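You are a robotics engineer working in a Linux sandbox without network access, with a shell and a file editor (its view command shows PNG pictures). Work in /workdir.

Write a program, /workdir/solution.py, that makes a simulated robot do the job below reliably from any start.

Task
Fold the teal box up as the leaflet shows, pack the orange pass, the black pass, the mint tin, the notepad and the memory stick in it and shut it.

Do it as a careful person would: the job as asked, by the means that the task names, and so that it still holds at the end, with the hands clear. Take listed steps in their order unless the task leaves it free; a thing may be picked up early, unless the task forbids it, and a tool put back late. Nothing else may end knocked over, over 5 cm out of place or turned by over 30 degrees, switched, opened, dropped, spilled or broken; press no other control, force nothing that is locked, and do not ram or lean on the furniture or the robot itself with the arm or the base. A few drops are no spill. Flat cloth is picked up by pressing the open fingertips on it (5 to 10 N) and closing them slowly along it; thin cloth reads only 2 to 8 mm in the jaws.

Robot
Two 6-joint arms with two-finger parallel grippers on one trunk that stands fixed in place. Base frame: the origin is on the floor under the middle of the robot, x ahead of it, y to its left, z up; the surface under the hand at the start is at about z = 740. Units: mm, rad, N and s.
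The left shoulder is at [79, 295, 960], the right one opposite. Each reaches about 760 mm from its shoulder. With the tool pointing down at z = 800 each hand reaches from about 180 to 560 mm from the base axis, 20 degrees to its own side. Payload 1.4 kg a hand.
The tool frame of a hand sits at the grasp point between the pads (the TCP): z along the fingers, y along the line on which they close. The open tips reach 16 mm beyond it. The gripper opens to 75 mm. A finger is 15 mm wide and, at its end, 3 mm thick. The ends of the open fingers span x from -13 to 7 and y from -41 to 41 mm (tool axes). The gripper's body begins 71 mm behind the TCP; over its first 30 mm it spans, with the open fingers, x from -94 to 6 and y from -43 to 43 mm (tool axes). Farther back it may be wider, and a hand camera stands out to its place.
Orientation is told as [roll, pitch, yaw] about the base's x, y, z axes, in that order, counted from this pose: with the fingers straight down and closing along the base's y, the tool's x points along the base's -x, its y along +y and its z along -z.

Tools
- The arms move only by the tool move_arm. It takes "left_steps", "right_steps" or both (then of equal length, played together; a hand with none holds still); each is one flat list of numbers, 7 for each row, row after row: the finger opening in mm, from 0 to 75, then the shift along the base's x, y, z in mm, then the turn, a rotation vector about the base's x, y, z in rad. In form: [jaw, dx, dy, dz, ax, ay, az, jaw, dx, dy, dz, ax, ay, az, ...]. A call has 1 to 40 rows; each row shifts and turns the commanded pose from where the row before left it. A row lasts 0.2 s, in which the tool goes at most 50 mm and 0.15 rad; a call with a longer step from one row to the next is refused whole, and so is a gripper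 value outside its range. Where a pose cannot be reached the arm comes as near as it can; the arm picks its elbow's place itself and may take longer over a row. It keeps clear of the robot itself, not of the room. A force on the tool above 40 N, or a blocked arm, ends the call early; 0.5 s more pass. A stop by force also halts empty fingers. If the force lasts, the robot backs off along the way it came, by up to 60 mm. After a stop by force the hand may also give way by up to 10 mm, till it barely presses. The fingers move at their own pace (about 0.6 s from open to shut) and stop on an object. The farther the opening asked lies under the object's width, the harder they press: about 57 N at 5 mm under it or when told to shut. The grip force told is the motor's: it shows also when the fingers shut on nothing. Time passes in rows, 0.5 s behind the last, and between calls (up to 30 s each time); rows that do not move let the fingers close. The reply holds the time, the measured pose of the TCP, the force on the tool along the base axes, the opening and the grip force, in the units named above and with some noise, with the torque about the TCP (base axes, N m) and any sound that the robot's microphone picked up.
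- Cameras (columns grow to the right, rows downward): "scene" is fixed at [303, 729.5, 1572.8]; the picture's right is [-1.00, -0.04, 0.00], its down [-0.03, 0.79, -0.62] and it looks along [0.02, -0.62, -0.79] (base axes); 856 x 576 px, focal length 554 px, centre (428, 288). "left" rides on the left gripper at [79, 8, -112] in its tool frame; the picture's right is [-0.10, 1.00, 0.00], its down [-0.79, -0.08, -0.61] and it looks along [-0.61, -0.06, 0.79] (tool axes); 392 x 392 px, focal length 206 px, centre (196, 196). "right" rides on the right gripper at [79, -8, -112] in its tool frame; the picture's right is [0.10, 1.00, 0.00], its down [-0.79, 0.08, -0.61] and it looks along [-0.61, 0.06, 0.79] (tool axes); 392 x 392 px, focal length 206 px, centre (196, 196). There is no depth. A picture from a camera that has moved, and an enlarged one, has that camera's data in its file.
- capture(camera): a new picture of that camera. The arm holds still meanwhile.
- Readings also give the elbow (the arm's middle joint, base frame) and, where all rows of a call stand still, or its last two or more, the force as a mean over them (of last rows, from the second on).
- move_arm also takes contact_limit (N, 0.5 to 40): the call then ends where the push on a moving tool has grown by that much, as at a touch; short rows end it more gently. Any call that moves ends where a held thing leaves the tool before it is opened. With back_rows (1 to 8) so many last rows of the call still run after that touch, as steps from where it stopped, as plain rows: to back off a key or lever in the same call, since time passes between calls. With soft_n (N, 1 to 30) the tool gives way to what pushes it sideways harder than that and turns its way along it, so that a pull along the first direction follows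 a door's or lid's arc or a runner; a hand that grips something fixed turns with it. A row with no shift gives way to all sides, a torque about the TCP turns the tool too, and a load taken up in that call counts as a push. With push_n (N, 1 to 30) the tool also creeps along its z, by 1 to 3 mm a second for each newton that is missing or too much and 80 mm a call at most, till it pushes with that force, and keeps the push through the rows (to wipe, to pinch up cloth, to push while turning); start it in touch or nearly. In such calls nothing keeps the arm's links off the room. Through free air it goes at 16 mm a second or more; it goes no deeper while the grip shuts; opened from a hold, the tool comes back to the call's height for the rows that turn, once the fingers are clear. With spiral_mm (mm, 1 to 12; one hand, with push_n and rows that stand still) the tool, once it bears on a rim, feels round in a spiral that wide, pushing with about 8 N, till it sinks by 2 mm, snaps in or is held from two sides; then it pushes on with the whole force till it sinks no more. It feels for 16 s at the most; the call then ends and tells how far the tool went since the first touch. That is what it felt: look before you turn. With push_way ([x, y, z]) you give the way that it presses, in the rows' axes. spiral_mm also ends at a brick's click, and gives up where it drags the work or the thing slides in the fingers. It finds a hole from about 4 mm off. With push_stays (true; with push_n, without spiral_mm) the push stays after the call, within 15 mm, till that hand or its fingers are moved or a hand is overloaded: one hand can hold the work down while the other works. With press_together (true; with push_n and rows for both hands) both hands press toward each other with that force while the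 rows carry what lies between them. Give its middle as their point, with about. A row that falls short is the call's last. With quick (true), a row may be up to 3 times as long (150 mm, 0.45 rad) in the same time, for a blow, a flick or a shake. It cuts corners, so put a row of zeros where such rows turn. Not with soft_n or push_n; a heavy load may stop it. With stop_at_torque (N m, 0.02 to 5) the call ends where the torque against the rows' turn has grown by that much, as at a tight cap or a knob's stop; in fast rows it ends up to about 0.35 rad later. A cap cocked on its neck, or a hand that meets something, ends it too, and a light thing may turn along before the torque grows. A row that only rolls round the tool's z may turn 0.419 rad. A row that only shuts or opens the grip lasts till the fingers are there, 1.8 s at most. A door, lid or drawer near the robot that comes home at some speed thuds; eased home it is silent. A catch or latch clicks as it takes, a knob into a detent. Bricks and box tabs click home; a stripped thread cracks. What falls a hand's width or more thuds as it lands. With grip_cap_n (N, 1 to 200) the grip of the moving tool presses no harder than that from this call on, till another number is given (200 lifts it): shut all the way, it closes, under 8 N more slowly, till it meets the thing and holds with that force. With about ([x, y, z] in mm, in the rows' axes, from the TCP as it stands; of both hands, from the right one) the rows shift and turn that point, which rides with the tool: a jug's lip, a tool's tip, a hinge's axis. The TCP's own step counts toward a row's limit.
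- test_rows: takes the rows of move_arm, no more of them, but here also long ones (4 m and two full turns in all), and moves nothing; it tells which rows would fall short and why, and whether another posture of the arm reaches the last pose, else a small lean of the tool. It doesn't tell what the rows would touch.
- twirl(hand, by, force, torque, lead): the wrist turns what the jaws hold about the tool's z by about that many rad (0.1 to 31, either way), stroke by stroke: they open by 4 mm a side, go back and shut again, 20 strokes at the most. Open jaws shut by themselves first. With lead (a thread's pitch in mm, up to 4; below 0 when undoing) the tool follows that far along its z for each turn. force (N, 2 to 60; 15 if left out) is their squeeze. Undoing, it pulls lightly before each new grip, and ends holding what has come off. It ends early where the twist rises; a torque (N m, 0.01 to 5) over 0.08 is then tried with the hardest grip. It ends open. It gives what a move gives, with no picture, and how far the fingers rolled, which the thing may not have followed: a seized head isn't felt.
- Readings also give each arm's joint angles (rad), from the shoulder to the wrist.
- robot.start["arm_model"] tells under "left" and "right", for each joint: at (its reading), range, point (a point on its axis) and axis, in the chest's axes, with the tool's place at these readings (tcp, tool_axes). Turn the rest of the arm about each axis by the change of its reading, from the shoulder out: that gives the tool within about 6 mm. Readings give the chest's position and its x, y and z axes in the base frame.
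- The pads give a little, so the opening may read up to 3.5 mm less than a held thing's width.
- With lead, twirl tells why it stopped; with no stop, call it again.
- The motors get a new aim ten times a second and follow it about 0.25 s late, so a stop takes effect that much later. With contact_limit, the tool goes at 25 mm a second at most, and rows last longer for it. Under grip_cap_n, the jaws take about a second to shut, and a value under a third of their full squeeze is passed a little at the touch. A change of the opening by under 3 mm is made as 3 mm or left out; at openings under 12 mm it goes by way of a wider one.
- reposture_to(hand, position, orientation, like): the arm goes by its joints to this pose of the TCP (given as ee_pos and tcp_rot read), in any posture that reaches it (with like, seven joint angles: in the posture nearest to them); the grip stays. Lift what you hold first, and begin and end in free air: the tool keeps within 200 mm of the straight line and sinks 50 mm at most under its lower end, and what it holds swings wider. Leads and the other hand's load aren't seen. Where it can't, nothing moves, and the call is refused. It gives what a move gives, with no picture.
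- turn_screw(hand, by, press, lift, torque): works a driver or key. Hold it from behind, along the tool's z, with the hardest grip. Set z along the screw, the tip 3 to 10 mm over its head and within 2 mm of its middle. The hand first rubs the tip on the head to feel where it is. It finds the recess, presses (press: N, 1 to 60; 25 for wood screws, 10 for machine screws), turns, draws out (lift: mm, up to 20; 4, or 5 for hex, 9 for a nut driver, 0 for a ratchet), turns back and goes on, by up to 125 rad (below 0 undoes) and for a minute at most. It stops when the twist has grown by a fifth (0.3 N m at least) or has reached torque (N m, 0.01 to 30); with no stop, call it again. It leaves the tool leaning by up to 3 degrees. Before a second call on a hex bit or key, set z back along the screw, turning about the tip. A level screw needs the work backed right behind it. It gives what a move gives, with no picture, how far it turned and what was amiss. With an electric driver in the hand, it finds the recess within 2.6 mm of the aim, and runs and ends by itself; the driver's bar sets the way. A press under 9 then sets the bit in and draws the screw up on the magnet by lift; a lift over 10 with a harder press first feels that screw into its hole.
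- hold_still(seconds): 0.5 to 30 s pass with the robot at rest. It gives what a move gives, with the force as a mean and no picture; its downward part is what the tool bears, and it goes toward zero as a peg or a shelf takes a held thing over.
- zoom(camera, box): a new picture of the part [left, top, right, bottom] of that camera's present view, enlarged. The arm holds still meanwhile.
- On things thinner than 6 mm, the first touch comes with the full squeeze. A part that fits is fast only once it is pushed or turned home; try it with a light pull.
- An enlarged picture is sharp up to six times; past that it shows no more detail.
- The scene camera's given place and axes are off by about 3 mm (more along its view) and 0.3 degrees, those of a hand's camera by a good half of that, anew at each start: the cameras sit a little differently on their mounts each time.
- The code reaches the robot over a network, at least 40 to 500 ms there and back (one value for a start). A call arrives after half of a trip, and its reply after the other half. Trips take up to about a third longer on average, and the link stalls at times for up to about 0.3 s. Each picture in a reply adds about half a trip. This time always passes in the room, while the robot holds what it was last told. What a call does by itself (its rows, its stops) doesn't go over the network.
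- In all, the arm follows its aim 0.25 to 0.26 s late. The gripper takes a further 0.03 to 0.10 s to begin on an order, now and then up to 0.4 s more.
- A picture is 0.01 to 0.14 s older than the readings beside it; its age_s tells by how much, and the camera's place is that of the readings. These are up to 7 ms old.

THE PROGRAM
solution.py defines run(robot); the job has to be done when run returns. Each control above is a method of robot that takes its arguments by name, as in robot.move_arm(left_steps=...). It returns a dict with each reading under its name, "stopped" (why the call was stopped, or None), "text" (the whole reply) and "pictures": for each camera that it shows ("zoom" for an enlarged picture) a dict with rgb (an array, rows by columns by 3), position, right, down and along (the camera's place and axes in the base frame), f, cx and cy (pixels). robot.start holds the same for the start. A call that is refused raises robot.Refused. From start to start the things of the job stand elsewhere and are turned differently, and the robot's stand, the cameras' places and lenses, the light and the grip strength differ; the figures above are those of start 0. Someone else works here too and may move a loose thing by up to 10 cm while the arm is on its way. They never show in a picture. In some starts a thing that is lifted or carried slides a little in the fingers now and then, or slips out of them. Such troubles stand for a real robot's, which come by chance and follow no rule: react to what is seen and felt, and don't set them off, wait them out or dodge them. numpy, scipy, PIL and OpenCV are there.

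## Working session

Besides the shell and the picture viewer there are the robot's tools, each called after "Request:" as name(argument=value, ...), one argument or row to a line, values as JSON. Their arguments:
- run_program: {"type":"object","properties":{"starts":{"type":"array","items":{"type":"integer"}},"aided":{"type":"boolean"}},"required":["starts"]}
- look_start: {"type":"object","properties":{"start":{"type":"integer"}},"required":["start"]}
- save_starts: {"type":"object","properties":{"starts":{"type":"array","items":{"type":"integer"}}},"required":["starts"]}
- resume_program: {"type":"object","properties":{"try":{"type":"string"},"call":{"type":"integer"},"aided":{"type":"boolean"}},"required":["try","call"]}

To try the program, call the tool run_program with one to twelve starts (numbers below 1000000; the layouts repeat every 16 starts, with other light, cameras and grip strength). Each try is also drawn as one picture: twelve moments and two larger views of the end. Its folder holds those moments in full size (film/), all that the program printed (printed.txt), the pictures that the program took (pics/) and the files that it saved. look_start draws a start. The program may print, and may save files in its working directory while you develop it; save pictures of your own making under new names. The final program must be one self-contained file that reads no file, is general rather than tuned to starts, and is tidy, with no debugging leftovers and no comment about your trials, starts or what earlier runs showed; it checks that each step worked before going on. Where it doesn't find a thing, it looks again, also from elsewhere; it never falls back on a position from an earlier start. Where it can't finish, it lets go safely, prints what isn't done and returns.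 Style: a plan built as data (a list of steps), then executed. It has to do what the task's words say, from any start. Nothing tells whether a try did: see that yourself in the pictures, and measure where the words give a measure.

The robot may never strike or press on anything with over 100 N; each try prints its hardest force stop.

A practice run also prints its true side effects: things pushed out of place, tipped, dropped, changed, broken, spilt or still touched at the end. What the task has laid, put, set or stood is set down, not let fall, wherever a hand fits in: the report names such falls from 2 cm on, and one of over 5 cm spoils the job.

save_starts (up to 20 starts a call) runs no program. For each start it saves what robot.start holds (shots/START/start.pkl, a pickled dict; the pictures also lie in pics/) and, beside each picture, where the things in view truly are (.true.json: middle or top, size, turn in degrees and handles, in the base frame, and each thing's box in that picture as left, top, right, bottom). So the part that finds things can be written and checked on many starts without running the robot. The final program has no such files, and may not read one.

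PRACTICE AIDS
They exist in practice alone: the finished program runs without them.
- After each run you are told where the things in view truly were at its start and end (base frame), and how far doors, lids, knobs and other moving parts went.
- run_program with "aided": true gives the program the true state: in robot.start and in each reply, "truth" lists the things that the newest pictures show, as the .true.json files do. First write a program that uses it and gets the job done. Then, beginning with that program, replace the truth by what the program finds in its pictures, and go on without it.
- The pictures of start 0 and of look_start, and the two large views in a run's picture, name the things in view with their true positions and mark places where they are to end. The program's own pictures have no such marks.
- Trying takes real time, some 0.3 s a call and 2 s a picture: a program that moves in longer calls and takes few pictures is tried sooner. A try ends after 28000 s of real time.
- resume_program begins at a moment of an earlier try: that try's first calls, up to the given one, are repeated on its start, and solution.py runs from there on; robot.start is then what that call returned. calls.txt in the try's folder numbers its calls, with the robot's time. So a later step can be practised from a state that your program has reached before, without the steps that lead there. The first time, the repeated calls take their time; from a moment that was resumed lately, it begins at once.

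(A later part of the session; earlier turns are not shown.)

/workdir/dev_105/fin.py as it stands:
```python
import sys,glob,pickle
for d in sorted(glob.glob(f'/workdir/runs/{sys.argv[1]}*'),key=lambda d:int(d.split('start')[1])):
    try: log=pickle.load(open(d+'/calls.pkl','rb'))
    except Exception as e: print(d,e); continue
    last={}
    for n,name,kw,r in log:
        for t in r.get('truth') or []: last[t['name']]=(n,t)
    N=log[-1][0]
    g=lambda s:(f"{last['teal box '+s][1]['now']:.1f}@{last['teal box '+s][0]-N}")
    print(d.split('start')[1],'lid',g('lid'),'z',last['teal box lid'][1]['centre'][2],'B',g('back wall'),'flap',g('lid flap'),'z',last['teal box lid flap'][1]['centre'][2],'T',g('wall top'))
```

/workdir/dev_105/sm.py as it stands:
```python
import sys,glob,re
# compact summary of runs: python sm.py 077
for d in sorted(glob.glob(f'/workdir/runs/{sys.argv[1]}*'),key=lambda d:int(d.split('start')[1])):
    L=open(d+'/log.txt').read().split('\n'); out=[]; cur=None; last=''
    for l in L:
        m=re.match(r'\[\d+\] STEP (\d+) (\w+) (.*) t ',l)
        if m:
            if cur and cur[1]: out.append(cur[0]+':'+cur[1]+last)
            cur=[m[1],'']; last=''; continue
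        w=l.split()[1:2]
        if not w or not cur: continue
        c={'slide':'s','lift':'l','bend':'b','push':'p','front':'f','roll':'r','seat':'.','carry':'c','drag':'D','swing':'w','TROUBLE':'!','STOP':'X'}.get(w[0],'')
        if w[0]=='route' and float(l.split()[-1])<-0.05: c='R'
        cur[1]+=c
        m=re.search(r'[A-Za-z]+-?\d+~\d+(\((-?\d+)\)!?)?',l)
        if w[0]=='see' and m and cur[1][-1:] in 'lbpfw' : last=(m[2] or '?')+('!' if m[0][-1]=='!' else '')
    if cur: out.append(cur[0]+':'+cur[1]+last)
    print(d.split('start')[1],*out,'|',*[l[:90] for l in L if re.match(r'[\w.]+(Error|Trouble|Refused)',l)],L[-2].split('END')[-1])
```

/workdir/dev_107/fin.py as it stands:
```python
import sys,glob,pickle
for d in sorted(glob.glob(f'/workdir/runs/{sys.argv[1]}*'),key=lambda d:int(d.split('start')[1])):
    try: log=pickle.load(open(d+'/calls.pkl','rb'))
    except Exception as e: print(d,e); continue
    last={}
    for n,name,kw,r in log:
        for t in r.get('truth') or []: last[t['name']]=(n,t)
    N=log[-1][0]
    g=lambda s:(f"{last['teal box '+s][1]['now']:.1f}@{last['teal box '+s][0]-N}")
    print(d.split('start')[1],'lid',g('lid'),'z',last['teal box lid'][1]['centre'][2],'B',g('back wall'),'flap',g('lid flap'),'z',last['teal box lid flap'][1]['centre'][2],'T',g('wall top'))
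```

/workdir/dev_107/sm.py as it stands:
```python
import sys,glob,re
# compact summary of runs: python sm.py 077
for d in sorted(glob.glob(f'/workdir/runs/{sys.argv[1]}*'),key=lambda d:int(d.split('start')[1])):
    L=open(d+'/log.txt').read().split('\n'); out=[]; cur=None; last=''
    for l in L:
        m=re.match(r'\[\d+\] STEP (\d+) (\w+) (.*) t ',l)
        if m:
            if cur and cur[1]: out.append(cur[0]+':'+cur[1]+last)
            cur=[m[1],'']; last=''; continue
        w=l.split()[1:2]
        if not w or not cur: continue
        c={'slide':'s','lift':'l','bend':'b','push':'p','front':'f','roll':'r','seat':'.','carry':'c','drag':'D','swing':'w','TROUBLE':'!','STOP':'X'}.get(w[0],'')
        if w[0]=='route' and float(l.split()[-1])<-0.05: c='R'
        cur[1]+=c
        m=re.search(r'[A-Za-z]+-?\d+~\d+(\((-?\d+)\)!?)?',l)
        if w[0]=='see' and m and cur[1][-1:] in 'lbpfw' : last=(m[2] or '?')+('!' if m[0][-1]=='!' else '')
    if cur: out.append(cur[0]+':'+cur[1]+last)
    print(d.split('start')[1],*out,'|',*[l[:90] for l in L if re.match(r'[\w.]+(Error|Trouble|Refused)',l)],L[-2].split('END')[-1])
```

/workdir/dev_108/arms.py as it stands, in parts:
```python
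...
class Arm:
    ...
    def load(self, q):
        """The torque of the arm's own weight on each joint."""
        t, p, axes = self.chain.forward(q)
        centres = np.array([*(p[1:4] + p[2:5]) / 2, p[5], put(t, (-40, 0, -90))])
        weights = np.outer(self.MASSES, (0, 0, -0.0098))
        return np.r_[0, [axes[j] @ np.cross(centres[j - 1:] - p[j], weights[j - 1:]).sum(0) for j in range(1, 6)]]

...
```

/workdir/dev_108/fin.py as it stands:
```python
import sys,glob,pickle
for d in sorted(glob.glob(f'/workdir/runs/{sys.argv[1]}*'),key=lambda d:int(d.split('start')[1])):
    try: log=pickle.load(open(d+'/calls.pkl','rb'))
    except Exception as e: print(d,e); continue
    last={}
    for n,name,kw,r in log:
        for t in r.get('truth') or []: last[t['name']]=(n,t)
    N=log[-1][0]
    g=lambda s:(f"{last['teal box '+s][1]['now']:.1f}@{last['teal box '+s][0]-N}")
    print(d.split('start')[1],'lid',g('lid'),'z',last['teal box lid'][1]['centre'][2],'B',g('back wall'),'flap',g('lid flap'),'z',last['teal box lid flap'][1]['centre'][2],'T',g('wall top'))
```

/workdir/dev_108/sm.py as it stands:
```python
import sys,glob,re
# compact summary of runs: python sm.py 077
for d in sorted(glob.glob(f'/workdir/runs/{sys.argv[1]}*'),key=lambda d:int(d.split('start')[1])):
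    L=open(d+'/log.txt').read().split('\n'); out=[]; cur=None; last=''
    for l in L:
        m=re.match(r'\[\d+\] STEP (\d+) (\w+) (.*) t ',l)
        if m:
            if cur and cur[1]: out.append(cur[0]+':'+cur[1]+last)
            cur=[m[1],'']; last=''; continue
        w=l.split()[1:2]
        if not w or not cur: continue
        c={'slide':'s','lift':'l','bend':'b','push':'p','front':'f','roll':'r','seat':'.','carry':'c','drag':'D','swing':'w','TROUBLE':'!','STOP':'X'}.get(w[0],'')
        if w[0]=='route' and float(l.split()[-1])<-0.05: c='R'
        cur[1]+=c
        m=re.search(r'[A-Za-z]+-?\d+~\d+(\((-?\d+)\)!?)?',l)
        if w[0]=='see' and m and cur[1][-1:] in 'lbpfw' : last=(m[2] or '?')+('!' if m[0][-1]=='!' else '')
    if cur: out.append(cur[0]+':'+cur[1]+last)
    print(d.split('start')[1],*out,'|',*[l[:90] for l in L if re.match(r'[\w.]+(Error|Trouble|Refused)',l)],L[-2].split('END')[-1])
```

Request:
run_program(
  starts=[340,342,343,345,346,350,356,358,359,361,362,366],
  aided=true,
)

```text
start 340: the program ran to its end; ended at 1804 s after 893 calls; force stops 0; side effects: none; picture: runs/111_start340/film.png
truly, at the start (base frame, mm): teal box middle [522.0, -85.0, 741.0], turned 32.0 degrees; orange pass middle [418.0, -334.0, 748.0], turned 51.0 degrees; teal box inside top [521.0, -84.0, 743.0], turned 32.0 degrees; black pass middle [631.0, -383.0, 748.0], turned 0.0 degrees; mint tin middle [536.0, 287.0, 749.0], turned -44.0 degrees; notepad middle [651.0, 494.0, 749.0], turned -43.0 degrees; memory stick middle [446.0, 491.0, 749.0], turned 15.0 degrees; green lanyard head middle [450.0, -739.0, 795.0], turned -90.0 degrees; teal box left front ear middle [470.0, -255.0, 741.0], turned to -0.0 degrees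 (shut 90.0, open 0.0); long lanyard rest middle [441.0, -815.0, 765.0], turned -90.0 degrees; teal box left side middle [408.0, -155.0, 741.0], turned to 0.0 degrees (shut 90.0, open 0.0); teal box lid flap middle [344.0, 204.0, 741.0], turned to 0.0 degrees (shut 90.0, open 0.0); teal box inner wall middle [615.0, -236.0, 741.0], turned to -0.0 degrees (shut 90.0, open 0.0); teal box wall top middle [599.0, -211.0, 741.0], turned to -0.0 degrees (shut 90.0, open 0.0); pass sleeve middle [350.0, -883.0, 784.0], turned -90.0 degrees; teal box front wall middle [584.0, -186.0, 741.0], turned to -0.0 degrees (shut 90.0, open 0.0)
truly, at the end (base frame, mm): green lanyard head middle [450.0, -739.0, 795.0], turned -90.0 degrees; pass sleeve middle [350.0, -811.0, 784.0], turned -90.0 degrees; teal box wall top middle [470.0, -140.0, 795.0], turned to 90.1 degrees (shut 90.0, open 0.0)
truly, parts that move: teal box left front ear turns from 90 (shut) to 0 (open) degrees: -0 at the start, -72.1 to 143.3 on the way, 89.6 at the end; teal box left side turns from 90 (shut) to 0 (open) degrees: 0 at the start, 0 to 159.6 on the way, 90.3 at the end; teal box lid flap turns from 90 (shut) to 0 (open) degrees: 0 at the start, 0 to 134.3 on the way, 87.6 at the end; teal box inner wall turns from 90 (shut) to 0 (open) degrees: -0 at the start, -3.2 to 110.5 on the way, 89.1 at the end; teal box wall top turns from 90 (shut) to 0 (open) degrees: -0 at the start, -0.1 to 106.5 on the way, 90.1 at the end; teal box front wall turns from 90 (shut) to 0 (open) degrees: -0 at the start, -0.1 to 90.6 on the way, 89.5 at the end; teal box right lid wing turns from 90 (shut) to 0 (open) degrees: 0 at the start, 0 to 158.2 on the way, 88.2 at the end; teal box lid turns from 90 (shut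) to 0 (open) degrees: -0 at the start, -1.5 to 92.4 on the way, 92.1 at the end

start 342: the program ran to its end; ended at 1944 s after 957 calls; force stops 0; side effects: none; picture: runs/111_start342/film.png
truly, at the start (base frame, mm): teal box middle [509.0, 59.0, 741.0], turned 13.0 degrees; orange pass middle [446.0, -266.0, 748.0], turned 48.0 degrees; teal box inside top [508.0, 60.0, 743.0], turned 13.0 degrees; black pass middle [682.0, -235.0, 748.0], turned -95.0 degrees; mint tin middle [541.0, 587.0, 749.0], turned -12.0 degrees; notepad middle [449.0, 536.0, 749.0], turned -7.0 degrees; memory stick middle [704.0, 374.0, 749.0], turned 113.0 degrees; teal box lid flap middle [431.0, 389.0, 741.0], turned to 0.0 degrees (shut 90.0, open 0.0); teal box left lid wing middle [336.0, 259.0, 741.0], turned to 0.0 degrees (shut 90.0, open 0.0); green lanyard head middle [450.0, -689.0, 795.0], turned -90.0 degrees; teal box lid middle [456.0, 284.0, 741.0], turned to 0.0 degrees (shut 90.0, open 0.0); teal box left front ear middle [406.0, -86.0, 741.0], turned to -0.0 degrees (shut 90.0, open 0.0); teal box left back ear middle [352.0, 143.0, 741.0], turned to 0.0 degrees (shut 90.0, open 0.0)
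truly, at the end (base frame, mm): teal box middle [490.0, -32.0, 741.0], turned -15.0 degrees; green lanyard head middle [450.0, -689.0, 795.0], turned -90.0 degrees; pass sleeve middle [350.0, -761.0, 784.0], turned -90.0 degrees; long lanyard rest middle [441.0, -765.0, 765.0], turned -90.0 degrees
truly, parts that move: teal box lid flap turns from 90 (shut) to 0 (open) degrees: 0 at the start, 0 to 131.7 on the way, 86.2 at the end; teal box left lid wing turns from 90 (shut) to 0 (open) degrees: 0 at the start, 0 to 163.9 on the way, 90.9 at the end; teal box lid turns from 90 (shut) to 0 (open) degrees: 0 at the start, -1.5 to 93.7 on the way, 93.6 at the end; teal box left front ear turns from 90 (shut) to 0 (open) degrees: -0 at the start, -72.2 to 139.7 on the way, 89.6 at the end; teal box left back ear turns from 90 (shut) to 0 (open) degrees: 0 at the start, -75.3 to 158.2 on the way, 89.8 at the end; teal box right lid wing turns from 90 (shut) to 0 (open) degrees: 0 at the start, 0 to 155.3 on the way, 92.3 at the end; teal box back wall turns from 90 (shut) to 0 (open) degrees: -0 at the start, -0.1 to 88.7 on the way, 87.7 at the end; teal box right back ear turns from 90 (shut) to 0 (open) degrees: 0 at the start, -73.5 to 168.8 on the way, 89.6 at the end

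start 343: the program ran to its end; ended at 1478 s after 751 calls; force stops 0; side effects: none; picture: runs/111_start343/film.png
truly, at the start (base frame, mm): teal box middle [475.0, -81.0, 741.0], turned -1.0 degrees; orange pass middle [337.0, -441.0, 748.0], turned 43.0 degrees; teal box inside top [475.0, -80.0, 743.0], turned -1.0 degrees; black pass middle [495.0, -419.0, 748.0], turned 125.0 degrees; mint tin middle [306.0, 386.0, 749.0], turned -19.0 degrees; notepad middle [485.0, 536.0, 749.0], turned 55.0 degrees; memory stick middle [650.0, 455.0, 749.0], turned 15.0 degrees; teal box left front ear middle [340.0, -196.0, 741.0], turned to -0.0 degrees (shut 90.0, open 0.0); teal box inner wall middle [472.0, -259.0, 741.0], turned to -0.0 degrees (shut 90.0, open 0.0); green lanyard head middle [350.0, -739.0, 795.0], turned -90.0 degrees; teal box wall top middle [472.0, -229.0, 741.0], turned to -0.0 degrees (shut 90.0, open 0.0); teal box lid flap middle [482.0, 258.0, 741.0], turned to 0.0 degrees (shut 90.0, open 0.0); teal box front wall middle [473.0, -200.0, 741.0], turned to -0.0 degrees (shut 90.0, open 0.0); pass sleeve middle [250.0, -811.0, 784.0], turned -90.0 degrees; teal box left lid wing middle [357.0, 156.0, 741.0], turned to 0.0 degrees (shut 90.0, open 0.0); teal box left side middle [342.0, -79.0, 741.0], turned to 0.0 degrees (shut 90.0, open 0.0)
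truly, at the end (base frame, mm): green lanyard head middle [350.0, -739.0, 795.0], turned -90.0 degrees; teal box wall top middle [387.0, -156.0, 794.0], turned to 90.6 degrees (shut 90.0, open 0.0); teal box front wall middle [386.0, -159.0, 768.0], turned to 89.5 degrees (shut 90.0, open 0.0); teal box inner wall middle [388.0, -152.0, 768.0], turned to 88.7 degrees (shut 90.0, open 0.0); pass sleeve middle [250.0, -811.0, 784.0], turned -90.0 degrees; teal box lid flap middle [389.0, -148.0, 769.0], turned to 86.4 degrees (shut 90.0, open 0.0); long lanyard rest middle [341.0, -815.0, 765.0], turned -90.0 degrees
truly, parts that move: teal box left front ear turns from 90 (shut) to 0 (open) degrees: -0 at the start, -71.7 to 137.8 on the way, 89.6 at the end; teal box inner wall turns from 90 (shut) to 0 (open) degrees: -0 at the start, -1.3 to 105.3 on the way, 88.7 at the end; teal box wall top turns from 90 (shut) to 0 (open) degrees: -0 at the start, -0 to 98.6 on the way, 90.6 at the end; teal box lid flap turns from 90 (shut) to 0 (open) degrees: 0 at the start, 0 to 134.8 on the way, 86.4 at the end; teal box front wall turns from 90 (shut) to 0 (open) degrees: -0 at the start, -0.1 to 90.6 on the way, 89.5 at the end; teal box left lid wing turns from 90 (shut) to 0 (open) degrees: 0 at the start, 0 to 154.8 on the way, 90.8 at the end; teal box left side turns from 90 (shut) to 0 (open) degrees: 0 at the start, 0 to 158.8 on the way, 90.7 at the end; teal box back wall turns from 90 (shut) to 0 (open) degrees: -0 at the start, -0.1 to 88.5 on the way, 87.8 at the end

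start 345: the program ran to its end; ended at 1456 s after 745 calls; force stops 0; side effects: none; picture: runs/111_start345/film.png
truly, at the start (base frame, mm): teal box middle [445.0, -4.0, 741.0], turned -12.0 degrees; orange pass middle [350.0, -358.0, 748.0], turned -114.0 degrees; teal box inside top [445.0, -2.0, 743.0], turned -12.0 degrees; black pass middle [497.0, -427.0, 748.0], turned 24.0 degrees; mint tin middle [320.0, 384.0, 749.0], turned 46.0 degrees; notepad middle [396.0, 506.0, 749.0], turned 95.0 degrees; memory stick middle [506.0, 429.0, 749.0], turned 133.0 degrees; teal box left back ear middle [338.0, 138.0, 741.0], turned to 0.0 degrees (shut 90.0, open 0.0); teal box left lid wing middle [373.0, 251.0, 741.0], turned to 0.0 degrees (shut 90.0, open 0.0); teal box left side middle [314.0, 23.0, 741.0], turned to 0.0 degrees (shut 90.0, open 0.0); green lanyard head middle [350.0, -739.0, 795.0], turned -90.0 degrees; teal box back wall middle [469.0, 112.0, 741.0], turned to -0.0 degrees (shut 90.0, open 0.0); teal box lid middle [492.0, 222.0, 741.0], turned to 0.0 degrees (shut 90.0, open 0.0); teal box inner wall middle [408.0, -178.0, 741.0], turned to -0.0 degrees (shut 90.0, open 0.0); teal box left front ear middle [290.0, -92.0, 741.0], turned to -0.0 degrees (shut 90.0, open 0.0); teal box lid flap middle [514.0, 328.0, 741.0], turned to 0.0 degrees (shut 90.0, open 0.0)
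truly, at the end (base frame, mm): green lanyard head middle [350.0, -739.0, 795.0], turned -90.0 degrees; pass sleeve middle [250.0, -811.0, 784.0], turned -90.0 degrees; teal box wall top middle [405.0, -144.0, 795.0], turned to 89.3 degrees (shut 90.0, open 0.0); teal box front wall middle [404.0, -147.0, 768.0], turned to 89.5 degrees (shut 90.0, open 0.0); long lanyard rest middle [341.0, -815.0, 765.0], turned -90.0 degrees; teal box inner wall middle [405.0, -140.0, 769.0], turned to 89.9 degrees (shut 90.0, open 0.0); teal box lid flap middle [406.0, -135.0, 772.0], turned to 87.5 degrees (shut 90.0, open 0.0)
truly, parts that move: teal box left back ear turns from 90 (shut) to 0 (open) degrees: 0 at the start, -77.4 to 155.5 on the way, 91.2 at the end; teal box left lid wing turns from 90 (shut) to 0 (open) degrees: 0 at the start, 0 to 159.1 on the way, 90.9 at the end; teal box left side turns from 90 (shut) to 0 (open) degrees: 0 at the start, 0 to 160.6 on the way, 90.5 at the end; teal box back wall turns from 90 (shut) to 0 (open) degrees: -0 at the start, -0.1 to 87.8 on the way, 87.8 at the end; teal box lid turns from 90 (shut) to 0 (open) degrees: 0 at the start, -1.6 to 92.2 on the way, 92.2 at the end; teal box inner wall turns from 90 (shut) to 0 (open) degrees: -0 at the start, -0 to 110.6 on the way, 89.9 at the end; teal box left front ear turns from 90 (shut) to 0 (open) degrees: -0 at the start, -77.4 to 140.3 on the way, 89.6 at the end; teal box lid flap turns from 90 (shut) to 0 (open) degrees: 0 at the start, 0 to 131.7 on the way, 87.5 at the end

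start 346: the program ran to its end; ended at 1473 s after 764 calls; force stops 0; side effects: none; picture: runs/111_start346/film.png
truly, at the start (base frame, mm): teal box middle [425.0, 141.0, 741.0], turned 143.0 degrees; orange pass middle [414.0, -241.0, 748.0], turned -172.0 degrees; teal box inside top [424.0, 139.0, 743.0], turned 143.0 degrees; black pass middle [616.0, -221.0, 748.0], turned -101.0 degrees; mint tin middle [332.0, 510.0, 749.0], turned -69.0 degrees; notepad middle [540.0, 431.0, 749.0], turned -12.0 degrees; memory stick middle [427.0, 521.0, 749.0], turned 106.0 degrees; teal box lid flap middle [219.0, -129.0, 741.0], turned to 0.0 degrees (shut 90.0, open 0.0); teal box left lid wing middle [381.0, -120.0, 741.0], turned to 0.0 degrees (shut 90.0, open 0.0); teal box lid middle [285.0, -43.0, 741.0], turned to -0.0 degrees (shut 90.0, open 0.0); teal box right front ear middle [391.0, 315.0, 741.0], turned to 0.0 degrees (shut 90.0, open 0.0); teal box left back ear middle [460.0, -33.0, 741.0], turned to 0.0 degrees (shut 90.0, open 0.0); long lanyard rest middle [341.0, -765.0, 765.0], turned -90.0 degrees; teal box right side middle [319.0, 222.0, 741.0], turned to 0.0 degrees (shut 90.0, open 0.0)
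truly, at the end (base frame, mm): teal box inside top [381.0, 89.0, 743.0], turned 178.0 degrees; green lanyard head middle [350.0, -689.0, 795.0], turned -90.0 degrees; pass sleeve middle [250.0, -761.0, 784.0], turned -90.0 degrees; teal box wall top middle [384.0, 179.0, 795.0], turned to 90.2 degrees (shut 90.0, open 0.0); long lanyard rest middle [341.0, -765.0, 765.0], turned -90.0 degrees; teal box lid flap middle [384.0, 171.0, 785.0], turned to 90.4 degrees (shut 90.0, open 0.0); teal box front wall middle [384.0, 183.0, 768.0], turned to 89.5 degrees (shut 90.0, open 0.0); teal box inner wall middle [384.0, 176.0, 768.0], turned to 89.0 degrees (shut 90.0, open 0.0); teal box right lid wing middle [279.0, 92.0, 780.0], turned to 90.4 degrees (shut 90.0, open 0.0); teal box right side middle [275.0, 94.0, 768.0], turned to 90.5 degrees (shut 90.0, open 0.0); teal box lid middle [381.0, 83.0, 801.0], turned to 88.3 degrees (shut 90.0, open 0.0)
truly, parts that move: teal box lid flap turns from 90 (shut) to 0 (open) degrees: 0 at the start, 0 to 139.5 on the way, 90.4 at the end; teal box left lid wing turns from 90 (shut) to 0 (open) degrees: 0 at the start, 0 to 162.9 on the way, 97.1 at the end; teal box lid turns from 90 (shut) to 0 (open) degrees: -0 at the start, -1.7 to 91.7 on the way, 88.3 at the end; teal box right front ear turns from 90 (shut) to 0 (open) degrees: 0 at the start, -72.3 to 136.9 on the way, 89.6 at the end; teal box left back ear turns from 90 (shut) to 0 (open) degrees: 0 at the start, -71 to 169.9 on the way, 91.5 at the end; teal box right side turns from 90 (shut) to 0 (open) degrees: 0 at the start, 0 to 160 on the way, 90.5 at the end; teal box wall top turns from 90 (shut) to 0 (open) degrees: -0 at the start, -0 to 99.2 on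 the way, 90.2 at the end; teal box inner wall turns from 90 (shut) to 0 (open) degrees: -0 at the start, -0.7 to 110.1 on the way, 89 at the end

start 350: the program ran to its end; ended at 1458 s after 747 calls; force stops 0; side effects: none; picture: runs/111_start350/film.png
truly, at the start (base frame, mm): teal box middle [454.0, 42.0, 741.0], turned -10.0 degrees; orange pass middle [347.0, -234.0, 748.0], turned 11.0 degrees; teal box inside top [454.0, 44.0, 743.0], turned -10.0 degrees; black pass middle [705.0, -250.0, 748.0], turned 34.0 degrees; mint tin middle [535.0, 450.0, 749.0], turned -5.0 degrees; notepad middle [545.0, 578.0, 749.0], turned 167.0 degrees; memory stick middle [340.0, 483.0, 749.0], turned -162.0 degrees; teal box left front ear middle [303.0, -51.0, 741.0], turned to -0.0 degrees (shut 90.0, open 0.0); teal box left side middle [323.0, 65.0, 741.0], turned to 0.0 degrees (shut 90.0, open 0.0); teal box front wall middle [434.0, -74.0, 741.0], turned to -0.0 degrees (shut 90.0, open 0.0); teal box wall top middle [428.0, -104.0, 741.0], turned to -0.0 degrees (shut 90.0, open 0.0); teal box inner wall middle [423.0, -133.0, 741.0], turned to -0.0 degrees (shut 90.0, open 0.0); teal box left back ear middle [343.0, 181.0, 741.0], turned to 0.0 degrees (shut 90.0, open 0.0); teal box back wall middle [474.0, 159.0, 741.0], turned to -0.0 degrees (shut 90.0, open 0.0); teal box right front ear middle [565.0, -96.0, 741.0], turned to -0.0 degrees (shut 90.0, open 0.0); teal box right side middle [585.0, 19.0, 741.0], turned to 0.0 degrees (shut 90.0, open 0.0)
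truly, at the end (base frame, mm): green lanyard head middle [350.0, -689.0, 795.0], turned -90.0 degrees; pass sleeve middle [250.0, -761.0, 784.0], turned -90.0 degrees; long lanyard rest middle [341.0, -765.0, 765.0], turned -90.0 degrees; teal box left back ear middle [370.0, 121.0, 767.0], turned to 90.0 degrees (shut 90.0, open 0.0)
truly, parts that move: teal box left front ear turns from 90 (shut) to 0 (open) degrees: -0 at the start, -78.7 to 142.4 on the way, 89.6 at the end; teal box left side turns from 90 (shut) to 0 (open) degrees: 0 at the start, 0 to 161 on the way, 91.1 at the end; teal box front wall turns from 90 (shut) to 0 (open) degrees: -0 at the start, -0.1 to 90.5 on the way, 89.5 at the end; teal box wall top turns from 90 (shut) to 0 (open) degrees: -0 at the start, -0 to 97.3 on the way, 89.7 at the end; teal box inner wall turns from 90 (shut) to 0 (open) degrees: -0 at the start, -0 to 110.2 on the way, 89.5 at the end; teal box left back ear turns from 90 (shut) to 0 (open) degrees: 0 at the start, -78.7 to 156.7 on the way, 90 at the end; teal box back wall turns from 90 (shut) to 0 (open) degrees: -0 at the start, -0.1 to 87.7 on the way, 87.7 at the end; teal box right front ear turns from 90 (shut) to 0 (open) degrees: -0 at the start, -47.3 to 140.5 on the way, 89.6 at the end

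start 356: the program ran to its end; ended at 1778 s after 859 calls; force stops 1, the hardest at 40 N; side effects: none; picture: runs/111_start356/film.png
truly, at the start (base frame, mm): teal box middle [522.0, -85.0, 741.0], turned 32.0 degrees; orange pass middle [418.0, -334.0, 748.0], turned 51.0 degrees; teal box inside top [521.0, -84.0, 743.0], turned 32.0 degrees; black pass middle [631.0, -383.0, 748.0], turned 0.0 degrees; mint tin middle [536.0, 287.0, 749.0], turned -44.0 degrees; notepad middle [651.0, 494.0, 749.0], turned -43.0 degrees; memory stick middle [446.0, 491.0, 749.0], turned 15.0 degrees; teal box left front ear middle [470.0, -255.0, 741.0], turned to -0.0 degrees (shut 90.0, open 0.0); teal box left side middle [408.0, -155.0, 741.0], turned to 0.0 degrees (shut 90.0, open 0.0); green lanyard head middle [450.0, -739.0, 795.0], turned -90.0 degrees; teal box lid flap middle [344.0, 204.0, 741.0], turned to 0.0 degrees (shut 90.0, open 0.0); teal box left back ear middle [347.0, -55.0, 741.0], turned to 0.0 degrees (shut 90.0, open 0.0); teal box inner wall middle [615.0, -236.0, 741.0], turned to -0.0 degrees (shut 90.0, open 0.0); teal box wall top middle [599.0, -211.0, 741.0], turned to -0.0 degrees (shut 90.0, open 0.0); teal box front wall middle [584.0, -186.0, 741.0], turned to -0.0 degrees (shut 90.0, open 0.0)
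truly, at the end (base frame, mm): teal box middle [482.0, -30.0, 741.0], turned -3.0 degrees; green lanyard head middle [450.0, -739.0, 795.0], turned -90.0 degrees; pass sleeve middle [350.0, -811.0, 784.0], turned -90.0 degrees
truly, parts that move: teal box left front ear turns from 90 (shut) to 0 (open) degrees: -0 at the start, -73.2 to 143.9 on the way, 89.6 at the end; teal box left side turns from 90 (shut) to 0 (open) degrees: 0 at the start, 0 to 160 on the way, 90.5 at the end; teal box lid flap turns from 90 (shut) to 0 (open) degrees: 0 at the start, 0 to 138.6 on the way, 88.3 at the end; teal box left back ear turns from 90 (shut) to 0 (open) degrees: 0 at the start, -75.5 to 155 on the way, 91.1 at the end; teal box inner wall turns from 90 (shut) to 0 (open) degrees: -0 at the start, -3.1 to 110.3 on the way, 88.6 at the end; teal box wall top turns from 90 (shut) to 0 (open) degrees: -0 at the start, -0 to 105.9 on the way, 90.6 at the end; teal box front wall turns from 90 (shut) to 0 (open) degrees: -0 at the start, -0.1 to 90.5 on the way, 89.5 at the end; teal box right lid wing turns from 90 (shut) to 0 (open) degrees: 0 at the start, 0 to 162.7 on the way, 97.1 at the end

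start 358: the program ran to its end; ended at 1698 s after 824 calls; force stops 2, the hardest at 40 N; side effects: none; picture: runs/111_start358/film.png
truly, at the start (base frame, mm): teal box middle [509.0, 59.0, 741.0], turned 13.0 degrees; orange pass middle [446.0, -266.0, 748.0], turned 48.0 degrees; teal box inside top [508.0, 60.0, 743.0], turned 13.0 degrees; black pass middle [682.0, -235.0, 748.0], turned -95.0 degrees; mint tin middle [541.0, 587.0, 749.0], turned -12.0 degrees; notepad middle [449.0, 536.0, 749.0], turned -7.0 degrees; memory stick middle [704.0, 374.0, 749.0], turned 113.0 degrees; teal box left lid wing middle [336.0, 259.0, 741.0], turned to 0.0 degrees (shut 90.0, open 0.0); teal box left back ear middle [352.0, 143.0, 741.0], turned to 0.0 degrees (shut 90.0, open 0.0); teal box lid middle [456.0, 284.0, 741.0], turned to 0.0 degrees (shut 90.0, open 0.0); teal box lid flap middle [431.0, 389.0, 741.0], turned to 0.0 degrees (shut 90.0, open 0.0); teal box back wall middle [482.0, 174.0, 741.0], turned to -0.0 degrees (shut 90.0, open 0.0); teal box left side middle [379.0, 28.0, 741.0], turned to 0.0 degrees (shut 90.0, open 0.0); teal box left front ear middle [406.0, -86.0, 741.0], turned to -0.0 degrees (shut 90.0, open 0.0); teal box right lid wing middle [575.0, 315.0, 741.0], turned to 0.0 degrees (shut 90.0, open 0.0); teal box front wall middle [535.0, -57.0, 741.0], turned to -0.0 degrees (shut 90.0, open 0.0)
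truly, at the end (base frame, mm): green lanyard head middle [450.0, -689.0, 795.0], turned -90.0 degrees; pass sleeve middle [350.0, -761.0, 784.0], turned -90.0 degrees; long lanyard rest middle [441.0, -765.0, 765.0], turned -90.0 degrees
truly, parts that move: teal box left lid wing turns from 90 (shut) to 0 (open) degrees: 0 at the start, 0 to 159.5 on the way, 91 at the end; teal box left back ear turns from 90 (shut) to 0 (open) degrees: 0 at the start, -78.1 to 159.7 on the way, 90.9 at the end; teal box lid turns from 90 (shut) to 0 (open) degrees: 0 at the start, -1.6 to 94 on the way, 93.6 at the end; teal box lid flap turns from 90 (shut) to 0 (open) degrees: 0 at the start, 0 to 134.7 on the way, 86.2 at the end; teal box back wall turns from 90 (shut) to 0 (open) degrees: -0 at the start, -0.7 to 87.9 on the way, 87.8 at the end; teal box left side turns from 90 (shut) to 0 (open) degrees: 0 at the start, 0 to 160.8 on the way, 91.4 at the end; teal box left front ear turns from 90 (shut) to 0 (open) degrees: -0 at the start, -78.1 to 141.5 on the way, 89.6 at the end; teal box right lid wing turns from 90 (shut) to 0 (open) degrees: 0 at the start, 0 to 158.8 on the way, 94.5 at the end

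start 359: the program ran to its end; ended at 1406 s after 690 calls; force stops 0; side effects: none; picture: runs/111_start359/film.png
truly, at the start (base frame, mm): teal box middle [475.0, -81.0, 741.0], turned -1.0 degrees; orange pass middle [337.0, -441.0, 748.0], turned 43.0 degrees; teal box inside top [475.0, -80.0, 743.0], turned -1.0 degrees; black pass middle [495.0, -419.0, 748.0], turned 125.0 degrees; mint tin middle [306.0, 386.0, 749.0], turned -19.0 degrees; notepad middle [485.0, 536.0, 749.0], turned 55.0 degrees; memory stick middle [650.0, 455.0, 749.0], turned 15.0 degrees; teal box left lid wing middle [357.0, 156.0, 741.0], turned to 0.0 degrees (shut 90.0, open 0.0); teal box lid flap middle [482.0, 258.0, 741.0], turned to 0.0 degrees (shut 90.0, open 0.0); teal box lid middle [480.0, 150.0, 741.0], turned to 0.0 degrees (shut 90.0, open 0.0); teal box left back ear middle [344.0, 39.0, 741.0], turned to 0.0 degrees (shut 90.0, open 0.0); teal box back wall middle [477.0, 37.0, 741.0], turned to -0.0 degrees (shut 90.0, open 0.0); teal box left front ear middle [340.0, -196.0, 741.0], turned to -0.0 degrees (shut 90.0, open 0.0); teal box inner wall middle [472.0, -259.0, 741.0], turned to -0.0 degrees (shut 90.0, open 0.0); teal box right lid wing middle [602.0, 151.0, 741.0], turned to 0.0 degrees (shut 90.0, open 0.0); green lanyard head middle [350.0, -739.0, 795.0], turned -90.0 degrees
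truly, at the end (base frame, mm): teal box middle [401.0, -37.0, 741.0], turned 0.0 degrees; green lanyard head middle [350.0, -739.0, 795.0], turned -90.0 degrees; teal box wall top middle [400.0, -126.0, 794.0], turned to 90.6 degrees (shut 90.0, open 0.0); teal box front wall middle [400.0, -129.0, 768.0], turned to 89.5 degrees (shut 90.0, open 0.0); long lanyard rest middle [341.0, -815.0, 765.0], turned -90.0 degrees; teal box inner wall middle [400.0, -122.0, 768.0], turned to 88.6 degrees (shut 90.0, open 0.0); teal box lid flap middle [400.0, -118.0, 766.0], turned to 85.7 degrees (shut 90.0, open 0.0)
truly, parts that move: teal box left lid wing turns from 90 (shut) to 0 (open) degrees: 0 at the start, 0 to 158.9 on the way, 91.4 at the end; teal box lid flap turns from 90 (shut) to 0 (open) degrees: 0 at the start, 0 to 132.8 on the way, 85.7 at the end; teal box lid turns from 90 (shut) to 0 (open) degrees: 0 at the start, -1.6 to 94.3 on the way, 94.1 at the end; teal box left back ear turns from 90 (shut) to 0 (open) degrees: 0 at the start, -74.8 to 156.6 on the way, 92.9 at the end; teal box back wall turns from 90 (shut) to 0 (open) degrees: -0 at the start, -0.1 to 87.9 on the way, 87.9 at the end; teal box left front ear turns from 90 (shut) to 0 (open) degrees: -0 at the start, -73.7 to 145.4 on the way, 89.6 at the end; teal box inner wall turns from 90 (shut) to 0 (open) degrees: -0 at the start, -2.6 to 106.9 on the way, 88.6 at the end; teal box right lid wing turns from 90 (shut) to 0 (open) degrees: 0 at the start, 0 to 159.1 on the way, 94.6 at the end

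start 361: the program ran to its end; ended at 1568 s after 796 calls; force stops 0; side effects: none; picture: runs/111_start361/film.png
truly, at the start (base frame, mm): teal box middle [445.0, -4.0, 741.0], turned -12.0 degrees; orange pass middle [350.0, -358.0, 748.0], turned -114.0 degrees; teal box inside top [445.0, -2.0, 743.0], turned -12.0 degrees; black pass middle [497.0, -427.0, 748.0], turned 24.0 degrees; mint tin middle [320.0, 384.0, 749.0], turned 46.0 degrees; notepad middle [396.0, 506.0, 749.0], turned 95.0 degrees; memory stick middle [506.0, 429.0, 749.0], turned 133.0 degrees; teal box left lid wing middle [373.0, 251.0, 741.0], turned to 0.0 degrees (shut 90.0, open 0.0); teal box left back ear middle [338.0, 138.0, 741.0], turned to 0.0 degrees (shut 90.0, open 0.0); teal box lid middle [492.0, 222.0, 741.0], turned to 0.0 degrees (shut 90.0, open 0.0); teal box lid flap middle [514.0, 328.0, 741.0], turned to 0.0 degrees (shut 90.0, open 0.0); teal box back wall middle [469.0, 112.0, 741.0], turned to -0.0 degrees (shut 90.0, open 0.0); green lanyard head middle [350.0, -739.0, 795.0], turned -90.0 degrees; teal box left side middle [314.0, 23.0, 741.0], turned to 0.0 degrees (shut 90.0, open 0.0); teal box right lid wing middle [613.0, 200.0, 741.0], turned to 0.0 degrees (shut 90.0, open 0.0); teal box inner wall middle [408.0, -178.0, 741.0], turned to -0.0 degrees (shut 90.0, open 0.0)
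truly, at the end (base frame, mm): green lanyard head middle [350.0, -739.0, 795.0], turned -90.0 degrees; teal box wall top middle [393.0, -155.0, 795.0], turned to 90.0 degrees (shut 90.0, open 0.0); pass sleeve middle [250.0, -811.0, 784.0], turned -90.0 degrees; teal box front wall middle [393.0, -158.0, 768.0], turned to 89.5 degrees (shut 90.0, open 0.0); teal box inner wall middle [393.0, -151.0, 768.0], turned to 89.2 degrees (shut 90.0, open 0.0); teal box lid flap middle [394.0, -146.0, 768.0], turned to 86.2 degrees (shut 90.0, open 0.0); long lanyard rest middle [341.0, -815.0, 765.0], turned -90.0 degrees
truly, parts that move: teal box left lid wing turns from 90 (shut) to 0 (open) degrees: 0 at the start, 0 to 151.9 on the way, 90.4 at the end; teal box left back ear turns from 90 (shut) to 0 (open) degrees: 0 at the start, -77.2 to 158.4 on the way, 91.8 at the end; teal box lid turns from 90 (shut) to 0 (open) degrees: 0 at the start, -1.7 to 93.9 on the way, 93.6 at the end; teal box lid flap turns from 90 (shut) to 0 (open) degrees: 0 at the start, 0 to 134.6 on the way, 86.2 at the end; teal box back wall turns from 90 (shut) to 0 (open) degrees: -0 at the start, -0.1 to 87.9 on the way, 87.9 at the end; teal box left side turns from 90 (shut) to 0 (open) degrees: 0 at the start, 0 to 160.5 on the way, 91 at the end; teal box right lid wing turns from 90 (shut) to 0 (open) degrees: 0 at the start, 0 to 158.7 on the way, 94.5 at the end; teal box inner wall turns from 90 (shut) to 0 (open) degrees: -0 at the start, -1.1 to 110 on the way, 89.2 at the end

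start 362: the program ran to its end; ended at 1720 s after 766 calls; force stops 0; side effects: none; picture: runs/111_start362/film.png
truly, at the start (base frame, mm): teal box middle [425.0, 141.0, 741.0], turned 143.0 degrees; orange pass middle [414.0, -241.0, 748.0], turned -172.0 degrees; teal box inside top [424.0, 139.0, 743.0], turned 143.0 degrees; black pass middle [616.0, -221.0, 748.0], turned -101.0 degrees; mint tin middle [332.0, 510.0, 749.0], turned -69.0 degrees; notepad middle [540.0, 431.0, 749.0], turned -12.0 degrees; memory stick middle [427.0, 521.0, 749.0], turned 106.0 degrees; teal box lid flap middle [219.0, -129.0, 741.0], turned to 0.0 degrees (shut 90.0, open 0.0); teal box left lid wing middle [381.0, -120.0, 741.0], turned to 0.0 degrees (shut 90.0, open 0.0); green lanyard head middle [350.0, -689.0, 795.0], turned -90.0 degrees; teal box right front ear middle [391.0, 315.0, 741.0], turned to 0.0 degrees (shut 90.0, open 0.0); teal box right side middle [319.0, 222.0, 741.0], turned to 0.0 degrees (shut 90.0, open 0.0); teal box lid middle [285.0, -43.0, 741.0], turned to -0.0 degrees (shut 90.0, open 0.0); pass sleeve middle [250.0, -761.0, 784.0], turned -90.0 degrees; teal box left back ear middle [460.0, -33.0, 741.0], turned to 0.0 degrees (shut 90.0, open 0.0)
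truly, at the end (base frame, mm): teal box middle [375.0, 78.0, 741.0], turned 180.0 degrees; teal box inside top [375.0, 77.0, 743.0], turned 180.0 degrees; green lanyard head middle [350.0, -689.0, 795.0], turned -90.0 degrees; pass sleeve middle [250.0, -761.0, 784.0], turned -90.0 degrees; teal box wall top middle [376.0, 167.0, 795.0], turned to 90.4 degrees (shut 90.0, open 0.0); long lanyard rest middle [341.0, -765.0, 765.0], turned -90.0 degrees; teal box front wall middle [376.0, 170.0, 768.0], turned to 89.5 degrees (shut 90.0, open 0.0); teal box inner wall middle [376.0, 163.0, 768.0], turned to 88.8 degrees (shut 90.0, open 0.0); teal box lid flap middle [376.0, 159.0, 768.0], turned to 86.1 degrees (shut 90.0, open 0.0); teal box right side middle [269.0, 79.0, 768.0], turned to 91.4 degrees (shut 90.0, open 0.0)
truly, parts that move: teal box lid flap turns from 90 (shut) to 0 (open) degrees: 0 at the start, 0 to 136.2 on the way, 86.1 at the end; teal box left lid wing turns from 90 (shut) to 0 (open) degrees: 0 at the start, 0 to 160.7 on the way, 95.4 at the end; teal box right front ear turns from 90 (shut) to 0 (open) degrees: 0 at the start, -72.6 to 134.8 on the way, 89.6 at the end; teal box right side turns from 90 (shut) to 0 (open) degrees: 0 at the start, 0 to 159.7 on the way, 91.4 at the end; teal box lid turns from 90 (shut) to 0 (open) degrees: -0 at the start, -1.7 to 94 on the way, 93.7 at the end; teal box left back ear turns from 90 (shut) to 0 (open) degrees: 0 at the start, -75.2 to 170.6 on the way, 91.5 at the end; teal box inner wall turns from 90 (shut) to 0 (open) degrees: -0 at the start, -3 to 110.4 on the way, 88.8 at the end; teal box wall top turns from 90 (shut) to 0 (open) degrees: -0 at the start, -0 to 110.5 on the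 way, 90.4 at the end

start 366: the program ran to its end; ended at 1523 s after 764 calls; force stops 0; side effects: none; picture: runs/111_start366/film.png
truly, at the start (base frame, mm): teal box middle [454.0, 42.0, 741.0], turned -10.0 degrees; orange pass middle [347.0, -234.0, 748.0], turned 11.0 degrees; teal box inside top [454.0, 44.0, 743.0], turned -10.0 degrees; black pass middle [705.0, -250.0, 748.0], turned 34.0 degrees; mint tin middle [535.0, 450.0, 749.0], turned -5.0 degrees; notepad middle [545.0, 578.0, 749.0], turned 167.0 degrees; memory stick middle [340.0, 483.0, 749.0], turned -162.0 degrees; teal box left lid wing middle [374.0, 295.0, 741.0], turned to 0.0 degrees (shut 90.0, open 0.0); teal box left back ear middle [343.0, 181.0, 741.0], turned to 0.0 degrees (shut 90.0, open 0.0); teal box left front ear middle [303.0, -51.0, 741.0], turned to -0.0 degrees (shut 90.0, open 0.0); teal box lid middle [494.0, 270.0, 741.0], turned to 0.0 degrees (shut 90.0, open 0.0); teal box left side middle [323.0, 65.0, 741.0], turned to 0.0 degrees (shut 90.0, open 0.0); teal box back wall middle [474.0, 159.0, 741.0], turned to -0.0 degrees (shut 90.0, open 0.0); teal box front wall middle [434.0, -74.0, 741.0], turned to -0.0 degrees (shut 90.0, open 0.0); teal box lid flap middle [513.0, 377.0, 741.0], turned to 0.0 degrees (shut 90.0, open 0.0); teal box wall top middle [428.0, -104.0, 741.0], turned to -0.0 degrees (shut 90.0, open 0.0)
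truly, at the end (base frame, mm): teal box middle [421.0, 43.0, 741.0], turned -14.0 degrees; green lanyard head middle [350.0, -689.0, 795.0], turned -90.0 degrees; pass sleeve middle [250.0, -761.0, 784.0], turned -90.0 degrees; long lanyard rest middle [341.0, -765.0, 765.0], turned -90.0 degrees
truly, parts that move: teal box left lid wing turns from 90 (shut) to 0 (open) degrees: 0 at the start, 0 to 156.3 on the way, 90.6 at the end; teal box left back ear turns from 90 (shut) to 0 (open) degrees: 0 at the start, -78.8 to 158.1 on the way, 93.8 at the end; teal box left front ear turns from 90 (shut) to 0 (open) degrees: -0 at the start, -78.9 to 138.7 on the way, 89.6 at the end; teal box lid turns from 90 (shut) to 0 (open) degrees: 0 at the start, -1.5 to 93.2 on the way, 92.6 at the end; teal box left side turns from 90 (shut) to 0 (open) degrees: 0 at the start, 0 to 161 on the way, 91 at the end; teal box back wall turns from 90 (shut) to 0 (open) degrees: -0 at the start, -0.1 to 89 on the way, 89 at the end; teal box front wall turns from 90 (shut) to 0 (open) degrees: -0 at the start, -0.1 to 90.6 on the way, 89.5 at the end; teal box lid flap turns from 90 (shut) to 0 (open) degrees: 0 at the start, 0 to 136.5 on the way, 87.2 at the end
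```

```bash
cd /workdir/dev; python sm.py 111; python fin.py 111; sed -n '/STEP 37/,$p' ../runs/111_start346/log.txt | cut -c1-170; sed -n '/STEP 22/,/STEP 23/p' ../runs/111_start346/log.txt | cut -c1-170; cat > /tmp/q.py <<'EOF'
import pickle,sys
L=pickle.load(open('/workdir/runs/111_start346/calls.pkl','rb'))
for n,name,kw,r in L[-32:]:
    T={t['name']:t for t in r.get('truth') or []}
    print(n,name,r['clock'],[k for k in kw if 'steps' in k],*[f"{k[9:]}={T[k]['now']}" for k in ('teal box lid','teal box lid flap','teal box back wall','teal box left lid wing','teal box right lid wing','teal box right side') if k in T], T.get('teal box lid flap',{}).get('centre'))
EOF
python3 /tmp/q.py
```

```text
340 1:c!c 3:c 5:csslll59 6:p-14 7:scssslll58 8:p-41 9:sp-22 10:p92 11:ssp-10 12:p102 13:lll55 18:f42 19:r.. 20:llb94 21:cssllllb92 22:llb80 27:c 28:c!c 29:c 30:c 31:c 37:w180 39: |  cpu 79 clock 1804.1
342 1:DD 2:c 4:Dc 5:cslllll63 6:p-43 7:sll55 8:p-41 9:p-20 10:p95 11:ssssp-21 12:p101 13:sslll56 18:f38! 19:sr.. 20:slllb93 21:slllllllsbb98 22:llb78 27:c 28:cc 29:c 30:c 31:c 37:w181 39: |  cpu 90 clock 1943.8
343 4:c 5:sll51 6:p-42 7:sll54 8:p-40 9:sp-19 10:p92 11:sp-22 12:p100 13:slll54 18:f43 19:r.. 20:lllb94 21:sslllllb92 22:llb80 25:s 27:c 28:c 29:c 30:c 31:c 37:w? 39: |  cpu 72 clock 1478.4
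345 5:sll54 6:p-42 7:slll56 8:p-44 9:p-24 10:p93 11:ssp-24 12:p102 13:lll68 18:f40 19:r... 20:lllb95 21:cssllb95 22:lllb78 27:c 28:c 29:c 30:c 31:c 37:w180 39: |  cpu 67 clock 1456.3
346 1:D 5:ll56 6:p-41 7:csll52 8:sp-37 9:sp-20 10:p101 11:sp-27 12:p93 13:slll54 18:f44 19:r.. 20:slllb90 21:sllb97 22:llb83 25:ss 27:c 28:c 29:c 30:c!c!c 31:c 37:w? 39: |  cpu 72 clock 1472.8
350 1:DD 3:c 5:sll52 6:p-25 7:sslll57 8:p-45 9:p-21 10:p94 11:ssp-22 12:p91 13:scslll50 18:f40 19:Rr.. 20:llb95 21:slllb90 22:llb81 27:c 28:c 29:c 30:c 31:c 37:w? 39: |  cpu 80 clock 1457.9
356 1:c 3:c 5:cssll53 6:p-44 7:sssll54 8:p-42 9:sp-23 10:sp93 11:ssp-19 12:sp102 13:lll53 18:f42 19:r.. 20:lllb92 21:cssllllb93 22:llb82 23:ssb98 27:c 28:c 29:c 30:c 31:c 37:w? 39: |  cpu 79 clock 1778.3
358 1:DD 2:c 4:Dc 5:sllX!42 6:p-26 7:slll59 8:p-44 9:p-21 10:p96 11:ssp-16 12:p99 13:slll55 18:f42 19:sr..... 20:slX!lb95 21:ssllb95 22:llb80 27:c 28:c 29:c 30:c 31:c 37:w? 39: |  cpu 73 clock 1697.5
359 4:c 5:sll56 6:p-43 7:sll53 8:p-42 9:p-20 10:p94 11:sp-21 12:p100 13:lll49 18:f42 19:r.. 20:lllb95 21:sslllb95 22:llb79 25:s 27:c 28:c 29:c 30:c 31:c 37:w? 39: |  cpu 62 clock 1405.6
361 5:sll62 6:p-43 7:slll66 8:p-44 9:p-22 10:p95 11:sp-22 12:p100 13:sllll57 18:f43 19:r.. 20:lllb95 21:sslllllsllb90 22:llb80 25:s 27:c 28:c 29:c 30:c 31:c 37:w? 39: |  cpu 72 clock 1568.3
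362 1:D 5:ll58 6:p-41 7:csll54 8:sp-43 9:sp-20 10:p102 11:sp-24 12:p92 13:slll57 18:f41 19:r.. 20:sllb95 21:sllb96 22:llb81 25:ss 27:c 28:c 29:cc 30:c 31:c 37:w182 39: |  cpu 77 clock 1720.1
366 1:DD 3:c 5:sll68 6:p-25 7:ssll59 8:p-45 9:p-23 10:p94 11:sssp-16 12:p91 13:lll55 18:f35 19:sr.. 20:llb94 21:sslllllb93 22:llb81 27:c 28:c 29:c 30:c 31:c 37:w? 39: |  cpu 77 clock 1522.5
340 lid 92.1@-1 z 795.0 B 87.7@-1 flap 87.6@-3 z 773.0 T 90.1@0
342 lid 93.6@-1 z 792.0 B 87.7@-1 flap 86.2@-1 z 768.0 T 90.0@-1
343 lid 93.4@-1 z 793.0 B 87.8@-1 flap 86.4@0 z 769.0 T 90.6@0
345 lid 92.2@-1 z 794.0 B 87.8@-1 flap 87.5@0 z 772.0 T 89.3@0
346 lid 88.3@-1 z 801.0 B 87.4@-1 flap 90.4@0 z 785.0 T 90.2@0
350 lid 93.1@-1 z 793.0 B 87.7@-1 flap 86.7@-1 z 770.0 T 89.7@-1
356 lid 91.4@-1 z 796.0 B 87.7@-1 flap 88.3@-1 z 775.0 T 90.6@-3
358 lid 93.6@-1 z 792.0 B 87.8@-1 flap 86.2@-1 z 768.0 T 90.3@-1
359 lid 94.1@-1 z 792.0 B 87.9@-7 flap 85.7@0 z 766.0 T 90.6@0
361 lid 93.6@-1 z 792.0 B 87.9@-1 flap 86.2@0 z 768.0 T 90.0@0
362 lid 93.7@-1 z 792.0 B 87.8@-1 flap 86.1@0 z 768.0 T 90.4@0
366 lid 92.6@-1 z 794.0 B 89.0@-7 flap 87.2@-1 z 772.0 T 90.3@-1
[723] STEP 37 Shut lid t 1382 cpu 68
[723]  settle [1.0] r(90, 32, 0, 0) l(-90, 0, 0) 
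[728]  see lrs 394/673 358,93,178 e2,2,0 l0,2,1 r-1,0,2 Fl81~2(71)!
[731]   swing [356.0, 85.0] t0 pz[354.0, -6.0, 794.0] Lid55 Lw97 Rw90 Fl71 T90 [ 0. -3. -4.]
[734]  see lrs 159/192 357,91,178 e1,-5,0 l0,2,-2 r0,-3,2 Lid55~1(56) Fl78~2(71)
[737]   tuck [357.0, 86.0] t0 pz[354.0, -5.0, 794.0] Lid63 Lw97 Rw90 Fl69 T90 [ 1. -1. -4.] [ 0. -3.  4.]
[739]   tuck [357.0, 88.0] t0 pz[355.0, -3.0, 794.0] Lid65 Lw97 Rw90 Fl110 T90 [ 0. -3. -5.] [ 1. -1.  8.]
[741]   tuck [357.0, 89.0] t0 pz[355.0, -2.0, 794.0] Lid70 Lw97 Rw90 Fl111 T90 [ 0. -4. -4.] [ 1. -1.  9.]
[742]   tuck [357.0, 91.0] t0 pz[355.0, 0.0, 794.0] Lid74 Lw97 Rw90 Fl112 T90 [ 0. -6. -4.] [ 2. -1. 10.]
[743]   tuck [357.0, 92.0] t0 pz[355.0, -1.0, 794.0] Lid84 Lw97 Rw90 Fl113 T90 [-0. -6.  2.] [ 1. -3.  9.]
[746]   91 [357.0, 92.0] t0 B90 Lid92 Lw97 Rw90 Fl89 T90 [ 0. -7. -0.]
[751]  see lrs 378/502 358,98,179 e2,-1,0 l0,3,0 r-1,-4,2 B177~0 B89~0 Lid88~0(88) Lw91~3(97)
[751] STEP 38 SetBack box t 1443 cpu 70
[751]  settle [0.32] l(90, -14, 0) 
[755]  see ls 76/91 359,99,178 e2,0,0 l-3,0,1
[758]  see ls 68/77 381,98,177 e1,1,-1 l0,0,0 B178~1(176) B90~4(87) Lid89~4(88)
[760]  see lsl 100/126 382,98,178 e1,0,0 l0,0,0 l-1,0,-1 B179~1(176) B90~2(87) Lid89~2(88) Lw91~3(97)
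[763]  see lslr 165/245 383,98,178 e2,0,0 l0,0,0 l-1,0,0 r-1,-1,0 B179~1(176) B89~1(87) Lid89~1(88) Lw91~3(97)
[763] STEP 39 Shut lid t 1468 cpu 72
[764] END cpu 72 clock 1472.8
[496] STEP 22 Fold lid flap t 969 cpu 50
[496]  settle [0.96] r(90, 0, -20) 
[499]  see rs 270/359 402,157,169 e2,-1,0 r-4,-1,3
[504]   stand 3.4 58 54.6 4.4 [ 7. -3. -8.] [-0.5, -2.3, 29.7]
[505]   lift 58 54.6 45.8 G 0.0
[509]  see rs 273/336 402,165,169 e1,0,0 r0,-2,-1 Fl12~3(13)
[509]  settle [0.89] r(90, 0, -20) 
[515]   stand 2.5 57 54.2 8.1 [ 5. -3. -3.] [-1.2, -3.6, 21.9]
[520]   lift 57 54.2 52.1 44.8 33.9 14.0 5.2 G 0.0
[524]  see rs 260/351 405,171,169 e2,-1,0 r-3,-1,3 Fl60~1(59)
[524]  settle [0.89] r(90, 0, -20) 
[527]   bend 31.1 139.5 G 0.1
[531]  see rs 270/339 405,173,169 e3,1,0 r-4,-6,3 Fl84~1(83)
[531] STEP 23 Fold right lid wing t 1040 cpu 51Traceback (most recent call last):
  File "/tmp/q.py", line 5, in <module>
    print(n,name,r['clock'],[k for k in kw if 'steps' in k],*[f"{k[9:]}={T[k]['now']}" for k in ('teal box lid','teal box lid flap','teal box back wall','teal box left lid wing','teal box right lid wing','teal box right side') if k in T], T.get('teal box lid flap',{}).get('centre'))
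                 ~^^^^^^^^^
KeyError: 'clock'
```

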